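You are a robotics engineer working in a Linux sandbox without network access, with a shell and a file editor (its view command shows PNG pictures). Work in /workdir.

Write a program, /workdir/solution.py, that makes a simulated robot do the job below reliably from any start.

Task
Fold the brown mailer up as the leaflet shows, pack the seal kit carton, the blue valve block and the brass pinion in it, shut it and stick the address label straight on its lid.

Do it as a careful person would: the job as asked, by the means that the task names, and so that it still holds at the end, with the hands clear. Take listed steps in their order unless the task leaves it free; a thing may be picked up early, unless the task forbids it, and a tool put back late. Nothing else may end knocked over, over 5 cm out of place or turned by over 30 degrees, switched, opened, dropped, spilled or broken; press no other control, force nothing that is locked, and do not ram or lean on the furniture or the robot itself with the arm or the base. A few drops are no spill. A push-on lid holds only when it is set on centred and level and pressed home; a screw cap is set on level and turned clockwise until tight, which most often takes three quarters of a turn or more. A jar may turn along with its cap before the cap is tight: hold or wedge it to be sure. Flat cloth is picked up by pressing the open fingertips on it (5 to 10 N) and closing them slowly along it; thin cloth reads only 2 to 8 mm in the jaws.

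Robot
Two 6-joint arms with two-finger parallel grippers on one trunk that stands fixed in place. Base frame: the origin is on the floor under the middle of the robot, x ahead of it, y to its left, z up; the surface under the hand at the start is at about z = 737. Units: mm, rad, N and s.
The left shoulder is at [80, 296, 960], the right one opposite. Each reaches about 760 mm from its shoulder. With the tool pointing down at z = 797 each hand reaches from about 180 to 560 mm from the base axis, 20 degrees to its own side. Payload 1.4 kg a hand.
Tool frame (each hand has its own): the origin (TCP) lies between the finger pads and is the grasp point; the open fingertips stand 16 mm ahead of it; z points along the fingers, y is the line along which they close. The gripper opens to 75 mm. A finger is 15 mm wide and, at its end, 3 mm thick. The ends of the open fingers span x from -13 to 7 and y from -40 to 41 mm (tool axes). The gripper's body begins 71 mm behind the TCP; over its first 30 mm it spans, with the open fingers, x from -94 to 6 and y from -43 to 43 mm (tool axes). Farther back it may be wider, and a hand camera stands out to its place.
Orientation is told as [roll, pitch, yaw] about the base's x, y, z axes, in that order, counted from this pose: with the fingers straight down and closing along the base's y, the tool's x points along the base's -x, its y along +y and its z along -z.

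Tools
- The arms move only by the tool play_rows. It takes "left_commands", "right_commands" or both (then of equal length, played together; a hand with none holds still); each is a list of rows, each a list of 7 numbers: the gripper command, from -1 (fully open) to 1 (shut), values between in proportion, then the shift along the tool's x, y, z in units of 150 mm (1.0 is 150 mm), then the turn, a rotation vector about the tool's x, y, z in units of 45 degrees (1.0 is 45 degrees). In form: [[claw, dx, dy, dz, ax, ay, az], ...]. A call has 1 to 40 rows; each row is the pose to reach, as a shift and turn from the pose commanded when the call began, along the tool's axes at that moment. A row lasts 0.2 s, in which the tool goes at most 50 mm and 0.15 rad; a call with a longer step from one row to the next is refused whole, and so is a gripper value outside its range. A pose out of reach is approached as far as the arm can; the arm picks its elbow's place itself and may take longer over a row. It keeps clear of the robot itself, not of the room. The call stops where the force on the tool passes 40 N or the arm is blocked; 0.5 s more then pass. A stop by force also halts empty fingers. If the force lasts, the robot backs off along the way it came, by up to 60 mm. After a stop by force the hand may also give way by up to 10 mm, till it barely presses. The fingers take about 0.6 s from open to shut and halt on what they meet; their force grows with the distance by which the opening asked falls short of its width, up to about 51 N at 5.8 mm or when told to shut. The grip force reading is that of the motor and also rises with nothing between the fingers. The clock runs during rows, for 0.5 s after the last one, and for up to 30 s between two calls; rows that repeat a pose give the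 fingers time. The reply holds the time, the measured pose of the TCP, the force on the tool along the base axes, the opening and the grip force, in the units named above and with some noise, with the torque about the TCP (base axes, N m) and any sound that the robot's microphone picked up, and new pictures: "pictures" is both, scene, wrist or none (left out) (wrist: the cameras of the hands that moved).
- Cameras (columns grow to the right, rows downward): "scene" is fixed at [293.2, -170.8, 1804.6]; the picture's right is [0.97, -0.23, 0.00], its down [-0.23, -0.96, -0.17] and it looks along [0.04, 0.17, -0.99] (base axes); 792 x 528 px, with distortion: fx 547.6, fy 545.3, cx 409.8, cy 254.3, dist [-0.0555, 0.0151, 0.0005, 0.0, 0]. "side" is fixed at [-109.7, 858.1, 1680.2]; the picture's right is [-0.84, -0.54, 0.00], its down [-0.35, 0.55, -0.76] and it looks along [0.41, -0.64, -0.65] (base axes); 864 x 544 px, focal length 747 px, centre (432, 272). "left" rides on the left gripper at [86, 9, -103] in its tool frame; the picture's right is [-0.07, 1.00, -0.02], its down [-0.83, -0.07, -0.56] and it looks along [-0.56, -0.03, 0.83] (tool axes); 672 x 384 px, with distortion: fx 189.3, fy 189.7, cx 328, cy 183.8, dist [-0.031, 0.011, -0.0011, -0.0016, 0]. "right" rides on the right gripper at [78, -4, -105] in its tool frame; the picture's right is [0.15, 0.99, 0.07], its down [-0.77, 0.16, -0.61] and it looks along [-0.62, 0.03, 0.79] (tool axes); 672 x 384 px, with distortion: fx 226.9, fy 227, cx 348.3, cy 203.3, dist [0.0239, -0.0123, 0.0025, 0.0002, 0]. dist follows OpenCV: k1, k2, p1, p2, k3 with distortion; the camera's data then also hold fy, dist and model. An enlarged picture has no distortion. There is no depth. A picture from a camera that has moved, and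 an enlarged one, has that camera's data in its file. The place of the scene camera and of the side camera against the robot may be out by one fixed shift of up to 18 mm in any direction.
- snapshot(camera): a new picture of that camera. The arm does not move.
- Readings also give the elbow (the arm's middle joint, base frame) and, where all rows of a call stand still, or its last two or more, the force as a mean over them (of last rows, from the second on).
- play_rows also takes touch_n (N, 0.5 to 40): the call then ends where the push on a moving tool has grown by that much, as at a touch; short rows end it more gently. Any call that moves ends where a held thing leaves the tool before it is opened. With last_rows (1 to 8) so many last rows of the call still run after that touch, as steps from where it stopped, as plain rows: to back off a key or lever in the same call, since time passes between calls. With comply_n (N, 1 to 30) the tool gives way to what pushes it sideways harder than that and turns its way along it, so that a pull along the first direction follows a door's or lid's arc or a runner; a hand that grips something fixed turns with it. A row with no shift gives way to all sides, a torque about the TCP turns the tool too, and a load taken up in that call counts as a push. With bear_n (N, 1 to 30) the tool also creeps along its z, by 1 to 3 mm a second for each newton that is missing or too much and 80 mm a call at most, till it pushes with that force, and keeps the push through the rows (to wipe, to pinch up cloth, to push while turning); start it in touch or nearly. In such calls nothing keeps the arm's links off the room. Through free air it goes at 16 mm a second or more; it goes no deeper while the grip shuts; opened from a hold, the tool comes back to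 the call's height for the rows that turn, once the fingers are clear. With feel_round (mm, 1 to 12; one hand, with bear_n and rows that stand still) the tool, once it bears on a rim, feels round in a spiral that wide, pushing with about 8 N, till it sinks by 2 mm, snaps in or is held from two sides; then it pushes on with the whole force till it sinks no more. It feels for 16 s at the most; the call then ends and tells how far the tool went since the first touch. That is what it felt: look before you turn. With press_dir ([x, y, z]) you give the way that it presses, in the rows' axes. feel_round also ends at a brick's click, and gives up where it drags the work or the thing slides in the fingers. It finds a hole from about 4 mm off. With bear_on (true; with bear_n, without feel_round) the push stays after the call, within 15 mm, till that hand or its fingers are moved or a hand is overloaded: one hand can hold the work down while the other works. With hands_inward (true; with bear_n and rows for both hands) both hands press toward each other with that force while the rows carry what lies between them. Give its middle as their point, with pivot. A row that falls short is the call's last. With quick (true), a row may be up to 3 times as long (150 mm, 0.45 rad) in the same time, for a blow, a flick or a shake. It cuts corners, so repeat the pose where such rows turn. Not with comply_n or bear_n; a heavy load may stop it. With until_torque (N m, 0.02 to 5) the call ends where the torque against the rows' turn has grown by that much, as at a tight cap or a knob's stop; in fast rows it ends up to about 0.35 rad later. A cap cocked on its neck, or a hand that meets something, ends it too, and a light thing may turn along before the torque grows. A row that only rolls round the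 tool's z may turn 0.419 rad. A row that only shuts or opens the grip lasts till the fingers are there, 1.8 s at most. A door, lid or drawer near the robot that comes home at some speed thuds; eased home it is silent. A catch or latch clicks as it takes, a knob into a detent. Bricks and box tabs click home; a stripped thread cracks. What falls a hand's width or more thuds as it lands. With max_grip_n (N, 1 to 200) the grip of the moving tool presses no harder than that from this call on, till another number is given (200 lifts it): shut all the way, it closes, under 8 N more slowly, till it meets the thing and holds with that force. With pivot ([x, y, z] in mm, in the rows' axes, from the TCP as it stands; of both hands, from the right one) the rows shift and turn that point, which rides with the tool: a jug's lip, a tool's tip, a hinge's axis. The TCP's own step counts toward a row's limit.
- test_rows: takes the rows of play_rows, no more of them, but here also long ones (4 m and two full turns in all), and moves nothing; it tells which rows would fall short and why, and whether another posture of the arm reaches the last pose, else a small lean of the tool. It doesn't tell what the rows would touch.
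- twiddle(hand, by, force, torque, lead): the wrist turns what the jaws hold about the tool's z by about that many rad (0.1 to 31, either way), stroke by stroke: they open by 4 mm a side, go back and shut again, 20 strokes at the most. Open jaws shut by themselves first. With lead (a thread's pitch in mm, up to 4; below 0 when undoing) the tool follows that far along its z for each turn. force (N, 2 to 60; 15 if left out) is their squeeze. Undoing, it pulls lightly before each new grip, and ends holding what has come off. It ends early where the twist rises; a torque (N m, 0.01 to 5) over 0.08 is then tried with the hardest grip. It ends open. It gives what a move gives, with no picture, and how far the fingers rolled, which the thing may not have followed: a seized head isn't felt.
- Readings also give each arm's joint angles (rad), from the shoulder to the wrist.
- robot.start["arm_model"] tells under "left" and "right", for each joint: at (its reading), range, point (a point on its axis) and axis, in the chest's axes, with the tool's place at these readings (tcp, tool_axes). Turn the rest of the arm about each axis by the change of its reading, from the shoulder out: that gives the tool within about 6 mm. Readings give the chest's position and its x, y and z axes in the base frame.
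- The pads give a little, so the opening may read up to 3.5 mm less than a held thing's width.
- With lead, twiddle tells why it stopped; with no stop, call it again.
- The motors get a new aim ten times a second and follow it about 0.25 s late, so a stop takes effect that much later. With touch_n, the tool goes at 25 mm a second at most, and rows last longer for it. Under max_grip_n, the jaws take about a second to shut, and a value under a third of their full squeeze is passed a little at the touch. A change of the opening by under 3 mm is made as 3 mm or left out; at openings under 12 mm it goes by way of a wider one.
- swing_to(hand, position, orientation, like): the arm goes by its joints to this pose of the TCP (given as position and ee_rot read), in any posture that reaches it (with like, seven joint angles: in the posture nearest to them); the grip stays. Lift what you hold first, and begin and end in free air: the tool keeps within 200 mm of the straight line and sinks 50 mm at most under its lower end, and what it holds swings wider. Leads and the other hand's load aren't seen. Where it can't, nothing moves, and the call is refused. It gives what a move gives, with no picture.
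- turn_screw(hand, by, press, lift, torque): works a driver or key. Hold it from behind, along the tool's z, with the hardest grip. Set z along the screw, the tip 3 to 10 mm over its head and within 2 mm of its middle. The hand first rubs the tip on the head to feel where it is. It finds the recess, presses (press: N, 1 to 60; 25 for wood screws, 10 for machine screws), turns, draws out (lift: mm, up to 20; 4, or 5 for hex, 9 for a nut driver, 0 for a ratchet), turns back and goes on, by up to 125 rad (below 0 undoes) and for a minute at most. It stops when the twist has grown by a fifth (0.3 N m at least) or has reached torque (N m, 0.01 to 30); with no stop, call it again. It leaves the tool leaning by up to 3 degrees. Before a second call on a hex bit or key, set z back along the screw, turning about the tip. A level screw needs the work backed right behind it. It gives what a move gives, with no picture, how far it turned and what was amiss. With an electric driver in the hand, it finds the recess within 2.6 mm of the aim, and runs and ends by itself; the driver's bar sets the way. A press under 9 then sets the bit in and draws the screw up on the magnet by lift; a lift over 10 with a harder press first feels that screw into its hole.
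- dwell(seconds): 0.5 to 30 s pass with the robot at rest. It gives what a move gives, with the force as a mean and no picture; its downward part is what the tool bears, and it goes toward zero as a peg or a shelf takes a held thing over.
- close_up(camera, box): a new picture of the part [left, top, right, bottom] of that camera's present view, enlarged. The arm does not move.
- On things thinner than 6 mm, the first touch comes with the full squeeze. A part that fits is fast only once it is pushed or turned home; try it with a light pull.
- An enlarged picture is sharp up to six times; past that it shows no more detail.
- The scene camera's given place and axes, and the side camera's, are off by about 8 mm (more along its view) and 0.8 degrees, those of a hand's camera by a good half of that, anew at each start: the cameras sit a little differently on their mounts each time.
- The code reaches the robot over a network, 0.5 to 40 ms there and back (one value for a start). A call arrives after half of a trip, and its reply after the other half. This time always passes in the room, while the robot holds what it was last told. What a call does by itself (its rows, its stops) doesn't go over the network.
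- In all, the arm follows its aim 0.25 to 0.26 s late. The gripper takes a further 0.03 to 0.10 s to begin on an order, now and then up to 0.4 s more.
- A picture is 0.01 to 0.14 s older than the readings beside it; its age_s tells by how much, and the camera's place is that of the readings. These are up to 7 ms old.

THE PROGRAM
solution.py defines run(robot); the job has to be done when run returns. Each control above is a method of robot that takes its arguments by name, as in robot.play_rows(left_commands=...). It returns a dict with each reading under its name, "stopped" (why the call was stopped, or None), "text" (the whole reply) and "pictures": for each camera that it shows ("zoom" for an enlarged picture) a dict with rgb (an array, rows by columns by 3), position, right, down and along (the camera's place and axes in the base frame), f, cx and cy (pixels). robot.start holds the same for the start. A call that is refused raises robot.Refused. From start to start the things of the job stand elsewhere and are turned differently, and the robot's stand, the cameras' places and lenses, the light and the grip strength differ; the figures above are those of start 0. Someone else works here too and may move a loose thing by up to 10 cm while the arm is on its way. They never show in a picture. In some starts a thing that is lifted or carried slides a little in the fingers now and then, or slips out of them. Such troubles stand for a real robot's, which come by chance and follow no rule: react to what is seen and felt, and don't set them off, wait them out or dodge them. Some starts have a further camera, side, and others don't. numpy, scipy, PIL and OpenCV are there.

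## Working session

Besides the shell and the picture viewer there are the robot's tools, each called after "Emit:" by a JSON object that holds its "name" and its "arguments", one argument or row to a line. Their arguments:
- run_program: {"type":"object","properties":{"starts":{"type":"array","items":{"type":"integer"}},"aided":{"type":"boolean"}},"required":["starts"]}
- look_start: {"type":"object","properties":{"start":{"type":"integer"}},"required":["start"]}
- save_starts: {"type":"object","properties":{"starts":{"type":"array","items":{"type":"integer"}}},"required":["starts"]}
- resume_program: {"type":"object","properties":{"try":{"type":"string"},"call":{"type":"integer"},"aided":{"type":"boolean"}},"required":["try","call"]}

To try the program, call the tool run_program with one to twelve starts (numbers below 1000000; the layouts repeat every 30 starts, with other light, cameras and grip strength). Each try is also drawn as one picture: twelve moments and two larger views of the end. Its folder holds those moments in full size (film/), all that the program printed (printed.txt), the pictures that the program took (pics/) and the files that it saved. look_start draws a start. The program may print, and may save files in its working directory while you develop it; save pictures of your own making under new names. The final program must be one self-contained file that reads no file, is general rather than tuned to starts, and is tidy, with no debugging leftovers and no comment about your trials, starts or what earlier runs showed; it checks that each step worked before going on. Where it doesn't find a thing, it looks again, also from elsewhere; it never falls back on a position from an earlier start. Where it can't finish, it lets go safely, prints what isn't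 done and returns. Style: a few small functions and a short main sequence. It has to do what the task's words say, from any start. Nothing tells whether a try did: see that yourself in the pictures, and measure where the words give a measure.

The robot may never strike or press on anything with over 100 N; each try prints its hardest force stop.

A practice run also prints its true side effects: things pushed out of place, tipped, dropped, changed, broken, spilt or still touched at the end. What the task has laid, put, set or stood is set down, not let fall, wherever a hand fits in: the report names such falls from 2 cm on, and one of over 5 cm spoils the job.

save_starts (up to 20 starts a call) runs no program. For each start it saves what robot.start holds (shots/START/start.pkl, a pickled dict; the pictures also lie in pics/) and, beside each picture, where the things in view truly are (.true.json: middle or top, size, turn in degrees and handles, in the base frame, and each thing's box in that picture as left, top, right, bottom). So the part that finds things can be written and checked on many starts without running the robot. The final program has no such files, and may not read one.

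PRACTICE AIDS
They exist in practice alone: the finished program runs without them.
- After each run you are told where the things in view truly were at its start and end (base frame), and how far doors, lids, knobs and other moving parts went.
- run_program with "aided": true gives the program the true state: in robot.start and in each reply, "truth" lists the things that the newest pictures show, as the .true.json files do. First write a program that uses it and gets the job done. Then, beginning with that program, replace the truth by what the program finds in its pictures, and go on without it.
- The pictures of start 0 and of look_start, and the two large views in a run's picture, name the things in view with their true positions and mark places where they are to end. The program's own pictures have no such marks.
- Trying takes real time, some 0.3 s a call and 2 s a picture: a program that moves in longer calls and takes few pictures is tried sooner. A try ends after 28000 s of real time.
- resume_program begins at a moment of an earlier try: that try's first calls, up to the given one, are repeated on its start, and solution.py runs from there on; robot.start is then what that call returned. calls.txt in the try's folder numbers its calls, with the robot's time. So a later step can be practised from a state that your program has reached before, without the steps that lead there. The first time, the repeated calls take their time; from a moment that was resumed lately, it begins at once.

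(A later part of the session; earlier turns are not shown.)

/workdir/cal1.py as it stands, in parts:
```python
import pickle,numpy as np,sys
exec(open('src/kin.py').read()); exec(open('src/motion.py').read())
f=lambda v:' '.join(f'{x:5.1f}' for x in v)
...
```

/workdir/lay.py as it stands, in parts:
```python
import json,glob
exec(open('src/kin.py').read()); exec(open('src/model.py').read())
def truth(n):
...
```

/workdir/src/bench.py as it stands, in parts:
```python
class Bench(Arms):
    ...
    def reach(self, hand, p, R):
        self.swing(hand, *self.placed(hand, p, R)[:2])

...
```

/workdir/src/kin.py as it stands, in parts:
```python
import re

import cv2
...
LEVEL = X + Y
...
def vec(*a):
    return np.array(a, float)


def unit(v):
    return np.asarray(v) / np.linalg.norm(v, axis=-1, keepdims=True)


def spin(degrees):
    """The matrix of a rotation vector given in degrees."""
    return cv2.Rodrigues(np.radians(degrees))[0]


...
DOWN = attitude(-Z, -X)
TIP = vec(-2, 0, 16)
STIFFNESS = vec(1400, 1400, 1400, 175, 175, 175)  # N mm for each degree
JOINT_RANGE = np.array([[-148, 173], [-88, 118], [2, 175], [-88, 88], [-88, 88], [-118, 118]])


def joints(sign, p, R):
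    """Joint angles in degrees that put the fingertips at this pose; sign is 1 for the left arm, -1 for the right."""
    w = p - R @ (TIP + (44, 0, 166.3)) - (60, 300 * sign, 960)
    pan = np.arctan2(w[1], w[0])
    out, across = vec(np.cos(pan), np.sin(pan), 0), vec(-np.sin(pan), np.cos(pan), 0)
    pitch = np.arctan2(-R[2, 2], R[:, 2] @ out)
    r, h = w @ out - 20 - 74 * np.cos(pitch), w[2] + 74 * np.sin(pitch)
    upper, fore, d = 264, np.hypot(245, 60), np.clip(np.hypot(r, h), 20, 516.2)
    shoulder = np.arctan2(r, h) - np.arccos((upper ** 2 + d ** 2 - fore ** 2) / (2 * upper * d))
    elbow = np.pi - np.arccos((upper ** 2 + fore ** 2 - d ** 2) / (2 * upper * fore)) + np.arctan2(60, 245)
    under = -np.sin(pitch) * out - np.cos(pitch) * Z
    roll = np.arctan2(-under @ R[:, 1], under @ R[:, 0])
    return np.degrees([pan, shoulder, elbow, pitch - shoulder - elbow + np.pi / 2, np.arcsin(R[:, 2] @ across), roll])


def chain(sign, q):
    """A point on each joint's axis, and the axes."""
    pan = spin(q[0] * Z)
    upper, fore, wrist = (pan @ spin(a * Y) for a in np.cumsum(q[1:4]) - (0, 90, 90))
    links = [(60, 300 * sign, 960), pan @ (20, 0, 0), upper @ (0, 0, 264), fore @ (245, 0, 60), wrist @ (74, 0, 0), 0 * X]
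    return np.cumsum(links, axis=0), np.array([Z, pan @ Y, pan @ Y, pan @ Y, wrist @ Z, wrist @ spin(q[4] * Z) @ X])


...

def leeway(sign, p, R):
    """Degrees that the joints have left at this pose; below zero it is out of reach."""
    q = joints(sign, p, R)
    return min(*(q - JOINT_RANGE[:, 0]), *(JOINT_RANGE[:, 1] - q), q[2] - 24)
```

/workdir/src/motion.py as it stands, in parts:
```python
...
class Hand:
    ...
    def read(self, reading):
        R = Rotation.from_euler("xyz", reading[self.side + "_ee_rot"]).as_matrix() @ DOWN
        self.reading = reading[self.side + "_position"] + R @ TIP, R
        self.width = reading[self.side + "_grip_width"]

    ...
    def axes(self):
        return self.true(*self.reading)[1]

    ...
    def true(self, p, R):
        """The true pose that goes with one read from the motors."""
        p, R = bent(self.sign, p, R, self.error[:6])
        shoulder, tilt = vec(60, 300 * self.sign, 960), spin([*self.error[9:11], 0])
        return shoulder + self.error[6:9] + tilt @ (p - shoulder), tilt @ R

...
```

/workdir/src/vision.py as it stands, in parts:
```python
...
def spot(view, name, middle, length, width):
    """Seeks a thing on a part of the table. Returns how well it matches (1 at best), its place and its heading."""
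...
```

```bash
cd /workdir && L="2 8 16 17 19 21 24" python3 feas2.py front bend earsL earsR bearR bearL back+rollL+tabL; sed -n '545,566p;585,590p;620,628p' solution.py | cut -c1-120 | grep -n "" | head -0; for l in 551 557 565 566 588 626 696; do sed -n ${l}p solution.py; done
```

```text
 2 |  14 [320  40 -25] |  13 [360 -60 -40] |  12 [320 -20 -10] |  12 [310 -40   5] |  28 [290 -50  20] |  24 [290 -20 -10] |   9 [320  10   0]
 8 |   9 [410 200   0] |  11 [360 210  -5] |  24 [400 190  10] |  23 [380 150  20] |  13 [290  70  15] |  17 [340 120  25] |   5 [310 130   0]
16 |  10 [310  50 -25] |   4 [330 -10 -35] |  12 [310 120  -5] |  10 [310  90   5] |  22 [290  20  25] |  18 [290  40   0] |   7 [320 110   0]
17 |  12 [310 -60 -25] |  14 [360 120   0] |  25 [400 210  15] |  22 [380 160  25] |  27 [290  10  15] |  23 [290  20  10] |  11 [330  80   0]
19 |   9 [310 130 -20] |   9 [360 170  10] |  20 [360 190  10] |  18 [350 150  20] |  22 [290  30  25] |  18 [290  50  20] |   5 [320 110   0]
21 |   7 [310 100 -20] |   2 [330 100 -25] leaf bend:l:lift_edge:565/B bend:l:lift_edge:566/B |   2 [300 120 -10] leaf earsL:r:fold_front_ear:618/B flap |   3 [300 120  10] |   5 [290 120  20] |   5 [290 120  20] |   0 [350 120 -35] rollL:r:tip_box:667/B rollL:r:lift_edge:566/B lid
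24 |  14 [320  90 -20] |  13 [350  60 -30] |  15 [320  90  -5] |  15 [320  90   5] |  14 [300  90  15] |  16 [310  90  15] |  10 [330  80   0]
    bench.work(hand, to(p + 20 * Z, R, gap), to(p - 2 * Z, speed=60), to(p, force=-18 * Z))
    bench.work(hand, to(p), to(gap=gap, wait=0.4), to(p + 50 * back + 50 * Z), to((-40, 230, 170)))
    bench.work(hand, to(beside + 25 * Z, R, 50), to(beside - 3 * Z, speed=60), to(force=-4 * Z))
    bench.work(hand, to(pivot + length * out - 3 * Z, force=-7 * out - 2.5 * Z, speed=30))
    bench.work(hand, to((-110, 185, 38), R, 24), to((-110, 152, 15), speed=60), to(*ear_grip(-1, 0, 36, 4), speed=40), to(gap=0, wait=0.6))
    bench.work(hand, to(gap=0), to(hinge + (-14, 40, 0)))
        bench.work(hand, to(p + 12 * Z, leaning(39, 0), 0, wait=0.6), max_grip_n=200)
```

```bash
cd /workdir && cp -r src old/src_062
python3 - <<'E'
import re
s=open('src/kin.py').read()
a=s.index('def joints('); b=s.index('def chain(')
s=s[:a]+'''def joints(sign, p, R):
    """Joint angles in degrees that put the fingertips at these poses; sign is 1 for the left arm, -1 for the right."""
    wrist, (x, y, z) = p - R @ (TIP + (44, 0, 166.3)) - shoulder(sign), np.moveaxis(R, -1, 0)
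    out = unit(wrist * LEVEL)
    across, pitch = out @ spin(-90 * Z), np.arctan2(-z @ Z, dot(z, out))
    r, h = dot(wrist, out) - 20 - 74 * np.cos(pitch), wrist @ Z + 74 * np.sin(pitch)
    upper, fore, d = 264, np.hypot(245, 60), np.clip(np.hypot(r, h), 20, 516.2)
    lift = np.arctan2(r, h) - np.arccos((upper ** 2 + d ** 2 - fore ** 2) / (2 * upper * d))
    elbow = np.pi - np.arccos((upper ** 2 + fore ** 2 - d ** 2) / (2 * upper * fore)) + np.arctan2(60, 245)
    return np.degrees([np.arctan2(out @ Y, out @ X), lift, elbow, pitch - lift - elbow + np.pi / 2,
                       np.arcsin(dot(z, across)), np.arctan2(dot(x, across), dot(y, across))]).T


'''+s[b:]
s=s.replace('links = [(60, 300 * sign, 960),','links = [shoulder(sign),')
s=s.replace('''def spin(''','''def dot(a, b):
    return (a * b).sum(-1)


def spin(''')
s=s.replace('''def joints(''','''def shoulder(sign):
    return vec(60, 300 * sign, 960)


def joints(''')
a=s.index('def leeway(')
s=s[:a]+'''def leeway(sign, p, R):
    """Degrees that the joints have left at these poses; below zero a pose is out of reach."""
    q = joints(sign, p, R)
    stretch = 257 - 258 * np.cos(np.radians(q[..., 2] / 2 - 7))
    return np.minimum(np.minimum(q - JOINT_RANGE[:, 0], JOINT_RANGE[:, 1] - q).min(-1), stretch)


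def skin(gap):
    """Points on a hand and its camera, from the fingertips and in the hand's axes."""
    half = [(x, gap / 2 + y, -d) for d, y, xs in ((0, 2, (-6, 6)), (36, 10, (-38, 8)), (72, 26, (-92, -43, 8))) for x in xs]
    half += [(8, 44, -105), (-94, 44, -105), (112, 12, -138), (98, 12, -119), (94, 12, -153), (-12, 30, -200), (-72, 30, -200)]
    return np.vstack([half, np.multiply(half, (1, -1, 1))])


def outside(points, middle, heading, half):
    """How far the nearest of the points is from an upright block."""
    return (abs((points - middle) @ spin(heading * Z)) - half).max(-1).min(-1)


def room(blocks, sign, p, R, gap):
    """The leeway of the joints or, where that is less, half of the mm that the hand has to spare beside the blocks."""
    points = p[..., None, :] + skin(gap) @ np.swapaxes(R, -1, -2)
    return np.min([leeway(sign, p, R)] + [outside(points, *block) / 2 - 5 for block in blocks], axis=0)
'''
s=s.replace("[2, 175]","[24, 175]").replace("JOINT_RANGE = np","CHEST = vec(0, 0, 800), 0, (143, 390, 53)\nJOINT_RANGE = np")
s=s.replace("import re\n","import copy\nimport re\nfrom functools import partial\n")
open('src/kin.py','w').write(s)
s=open('src/motion.py').read()
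s=s.replace('''        shoulder, tilt = vec(60, 300 * self.sign, 960), spin([*self.error[9:11], 0])
        return shoulder + self.error[6:9] + tilt @ (p - shoulder), tilt @ R''','''        root, tilt = shoulder(self.sign), spin([*self.error[9:11], 0])
        return root + self.error[6:9] + tilt @ (p - root), tilt @ R''').replace('''        shoulder, tilt = vec(60, 300 * self.sign, 960), spin([*self.error[9:11], 0])
        p, R = shoulder + (p - shoulder - self.error[6:9]) @ tilt, tilt.T @ R''','''        root, tilt = shoulder(self.sign), spin([*self.error[9:11], 0])
        p, R = root + (p - root - self.error[6:9]) @ tilt, tilt.T @ R''')
open('src/motion.py','w').write(s)
E
python3 - <<'E'
O={};exec(open('/workdir/old/src_062/kin.py').read(),O);exec(open('/workdir/src/kin.py').read())
import time
for i in range(3):
    p=vec(400,100,800)+np.random.randn(3)*50;R=spin(np.random.randn(3)*30)@DOWN;print(abs(joints(1,p,R)-O['joints'](1,p,R)).max(),leeway(1,p,R),room([CHEST],1,np.array([p,p]),np.array([R,R]),20))
E
grep -h -A12 "== peel" runs/062_start0/log.txt | cut -c1-200; grep -A32 "== tuck" runs/05[5-8]_start0/log.txt | cut -d- -f2- | cut -c1-170| head -30;  cat runs/058_start0/log.txt | cut -c1-170
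```

```text
7.105427357601002e-15 44.642638683962474 [38.71674758 38.71674758]
1.7763568394002505e-15 6.82802939533164 [6.8280294 6.8280294]
0.0 43.90086146940962 [43.90086147 43.90086147]
== peel call 229
45 [-0.1  1.   0. ]
[start] 360 l=(-175,619,201 e -1,1,0 w26 F-0.2,-0.1,0.5 N2) r=(-148,-320,75 e 1,-1,-0 w28 F3.6,0.4,-3.1 N4) box=402,-5,739,13,0 BW=91 FW=89 LBE=90 LFE=90 LIW=98 LLW=103 LOW=90 LWT=81 L=91 RBE=90 RFE=9
   label [371.0, -345.0, 812.0] 6.0 0 [811.0, 813.0] [64.0, 96.0, 0.0]
[(0, 32, np.float64(28.2842712474619))] 362 r=(-133,-321,73 e 3,-2,2 w28 F1.3,0.1,-0.8 N4)
   label [371.0, -345.0, 812.0] 6.0 0 [812.0, 813.0] [64.0, 96.0, 0.0]
[(18, 31, np.float64(28.2842712474619))] 363 r=(-132,-321,80 e 4,-2,5 w28 F-0.2,0.1,0.9 N3)
   label [371.0, -345.0, 816.0] 6.0 0 [812.0, 819.0] [64.0, 96.0, 0.0]
[(36, 31, np.float64(28.2842712474619))] 365 r=(-129,-321,87 e 5,-3,5 w28 F0.9,0.0,0.4 N3)
   label [373.0, -345.0, 820.0] 6.0 0 [812.0, 828.0] [64.0, 96.0, 0.0]
[(40, 34, 0)] 366 r=(-132,-323,88 e -2,1,-1 w0 F-2.1,-0.2,2.1 N4)
   label [377.0, -345.0, 825.0] 6.0 3 [813.0, 838.0] [64.0, 96.0, 0.0]
[0.3] 369 r=(-129,-322,102 e 1,-1,2 w0 F-1.1,0.0,0.8 N3)
runs/055_start0/log.txt:== tuck call 193
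[(32, 0)] 321 l=(23,65,146 e 1,-4,5 w6 F1.9,-1.3,-5.8 N5) r=(-22,22,229 e -4,2,1 w0 F-2.2,-0.0,-0.8 N10) box=398,-9,739,3,0 BW=91 FW=90 LBE=90 LFE=90 LIW=98 LLW=172 LOW=9
[(32, 12)] 322 l=(21,65,143 e 4,-4,9 w7 F4.0,-0.9,-5.0 N6) r=(-37,22,217 e 3,2,6 w0 F-3.6,-0.7,-1.8 N8) L=33 TF=13
[(32, 25)] 322 l=(19,65,140 e 5,-4,11 w8 F3.2,-0.1,-4.4 N4) r=(-45,22,210 e 2,2,5 w0 F-3.3,-0.2,-3.7 N5) box=400,-8,739,1,0 L=36 TF=16
[(32, 40)] 323 r=(-50,22,200 e 0,2,3 w0 F-1.8,0.1,-5.1 N7) TF=29
[(32, 55)] 324 r=(-54,22,187 e 1,2,3 w0 F-0.4,0.3,-5.2 N6) TF=46
[(32, 70)] 325 l=(17,63,140 e 8,-2,12 w8 F-0.6,-0.1,-3.9 N2) r=(-53,21,171 e 0,3,5 w0 F1.1,0.2,-4.6 N5) TF=65
[(32, 85)] 326 r=(-47,20,158 e -1,4,5 w0 F2.2,-0.2,-3.7 N5) TF=82
[(32, 100)] 326 r=(-37,19,149 e -5,5,3 w0 F3.1,0.4,-3.3 N4) TF=101
[(32, 112)] 327 l=(17,62,141 e 7,-1,10 w7 F-4.3,0.1,-3.5 N5) r=(-27,18,144 e -7,6,-0 w0 F4.0,0.8,-3.2 N6) box=402,-9,739,3,0 L=34 TF=114
[(44, 112)] 328 l=(6,63,134 e 3,-2,6 w6 F-3.8,-1.0,-2.1 N6) r=(-35,19,127 e -11,5,-6 w0 F3.9,1.4,-3.1 N4) box=404,-8,739,6,0 L=42
[(54, 112)] 329 l=(-5,63,125 e 4,-2,5 w6 F-3.6,-1.9,-1.5 N6) r=(-43,19,108 e -10,5,-7 w0 F5.5,2.2,-3.5 N4) box=405,-6,739,9,0 L=50
[(60, 112)] 330 l=(-11,62,117 e 4,-1,5 w6 F-3.2,-1.9,-0.9 N7) r=(-44,19,95 e -10,5,-7 w0 F5.9,2.2,-3.1 N4) box=406,-5,739,11,0 L=56
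[(66, 112)] 331 l=(-15,63,110 e 4,-2,4 w6 F-2.7,-2.1,-1.2 N6) r=(-44,19,84 e -11,5,-9 w0 F5.3,1.9,-3.0 N2) box=408,-4,739,12,0 L=62
[(66, 85)] 332 l=(-10,64,111 e -1,-3,3 w6 F1.0,-2.0,-1.8 N1) r=(-75,23,84 e -3,1,-1 w0 F-0.7,-0.3,0.8 N2) box=411,-3,739,13,0 TF=105
[tuck done] 332 
== press call 212
[top] 334 l=(-14,66,112 e -1,-2,2 w6 F0.3,-1.3,-0.0 N2) r=(-28,2,129 e -0,-2,-2 w0 F0.4,0.4,-2.2 N4) L=60
[(-14, 61, 30)] 335 l=(-16,61,105 e 0,-0,1 w30 F0.5,0.4,0.8 N3) r=(-22,2,131 e -5,-2,-4 w0 F-0.5,-0.0,-0.4 N3) box=408,-12,739,10,0 LLW=140 L=57 TF=65
[(-18, 85, 38)] 337 l=(-20,82,96 e 2,3,7 w36 F-0.6,5.9,5.4 N10) box=406,1,739,13,0 LLW=126 L=61
[(-18, 125, 38)] 338 l=(-22,123,93 e 4,2,10 w36 F2.0,4.2,6.6 N9) box=391,13,748,9,5 LLW=104
[(70, 3)] 341 l=(28,230,200 e 2,-0,-0 w36 F-0.0,-0.5,-0.1 N3) r=(-32,-1,114 e -2,1,-1 w0 F0.0,0.4,-3.2 N3) box=367,17,739,7,0 L=56
[(78, 4)] 342 r=(-36,-1,102 e -2,1,-3 w0 F0.3,1.0,-5.2 N4) L=67
[(86, 5)] 343 r=(-41,-2,84 e 1,2,-0 w0 F0.4,0.7,-5.6 N6) L=83
[(90, 8)] 344 r=(-42,-1,80 e 2,1,-3 w0 F1.0,1.3,-10.3 N10) L=86 TF=56
[(90, 15)] 344 r=(-44,-2,77 e 3,2,-0 w0 F0.7,1.2,-16.3 N15) TF=53
[(90, 22)] 345 r=(-46,-6,74 e 6,6,3 w0 F0.5,1.1,-22.7 N22) TF=49
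[press done] 351 r=(-2,-202,170 e 2,2,0 w0 F-0.0,0.4,-0.2 N3) box=366,5,739,6,0
== end call 227
[end done] 351 
== press call 212
[top] 334 l=(-14,66,108 e -2,-3,6 w6 F0.2,-0.8,1.2 N1) r=(-28,2,123 e -6,-2,-10 w0 F1.5,1.5,-8.6 N8) box=412,-2,739,12,0 BW=91 FW=88 LBE=90 LFE=90 LIW=98 LLW=172 LOW=90 L
[(-6, 61, 14)] 337 l=(-14,63,105 e -1,-2,-0 w12 F0.8,-1.5,-0.8 N3) r=(-27,2,122 e -7,-2,-8 w0 F0.3,0.7,-2.5 N3) box=412,-5,739,12,0 LLW=170
[(-8, 80, 20)] 338 l=(-17,77,103 e 1,3,-0 w20 F-0.9,2.6,0.8 N4) box=409,0,739,13,0 LLW=154
[(-10, 100, 24)] 339 l=(-18,97,102 e 1,3,-1 w23 F-1.0,2.5,0.6 N4) box=408,4,739,13,0 LLW=126
[(-10, 140, 26)] 341 l=(-18,139,100 e 1,1,1 w26 F-0.6,1.6,0.5 N7) LLW=103
[(70, 3)] 343 l=(30,231,198 e -0,-1,2 w26 F-0.5,0.6,0.5 N2) r=(-29,2,117 e -5,-2,-4 w0 F-0.2,-0.2,-3.5 N3) L=66
[(78, 4)] 344 r=(-39,-1,97 e 1,1,2 w0 F0.3,-0.1,-3.4 N3) box=405,0,739,13,0 L=78 TF=99
[(86, 5)] 345 r=(-45,-3,78 e 4,3,6 w0 F-0.3,-0.4,-3.0 N4) box=403,-4,739,13,0 L=88 TF=91
[(90, 8)] 346 r=(-47,-5,72 e 6,5,4 w0 F0.8,0.8,-8.0 N7) L=91 TF=89
[(90, 15)] 347 r=(-49,-6,71 e 9,6,6 w0 F0.4,0.8,-14.6 N13)
[(90, 22)] 348 r=(-51,-8,68 e 11,8,8 w0 F-0.1,0.6,-21.0 N19)
[press done] 353 r=(-2,-200,169 e 2,-0,1 w0 F-0.1,0.2,0.2 N4)
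== end call 229
[end done] 353 
```

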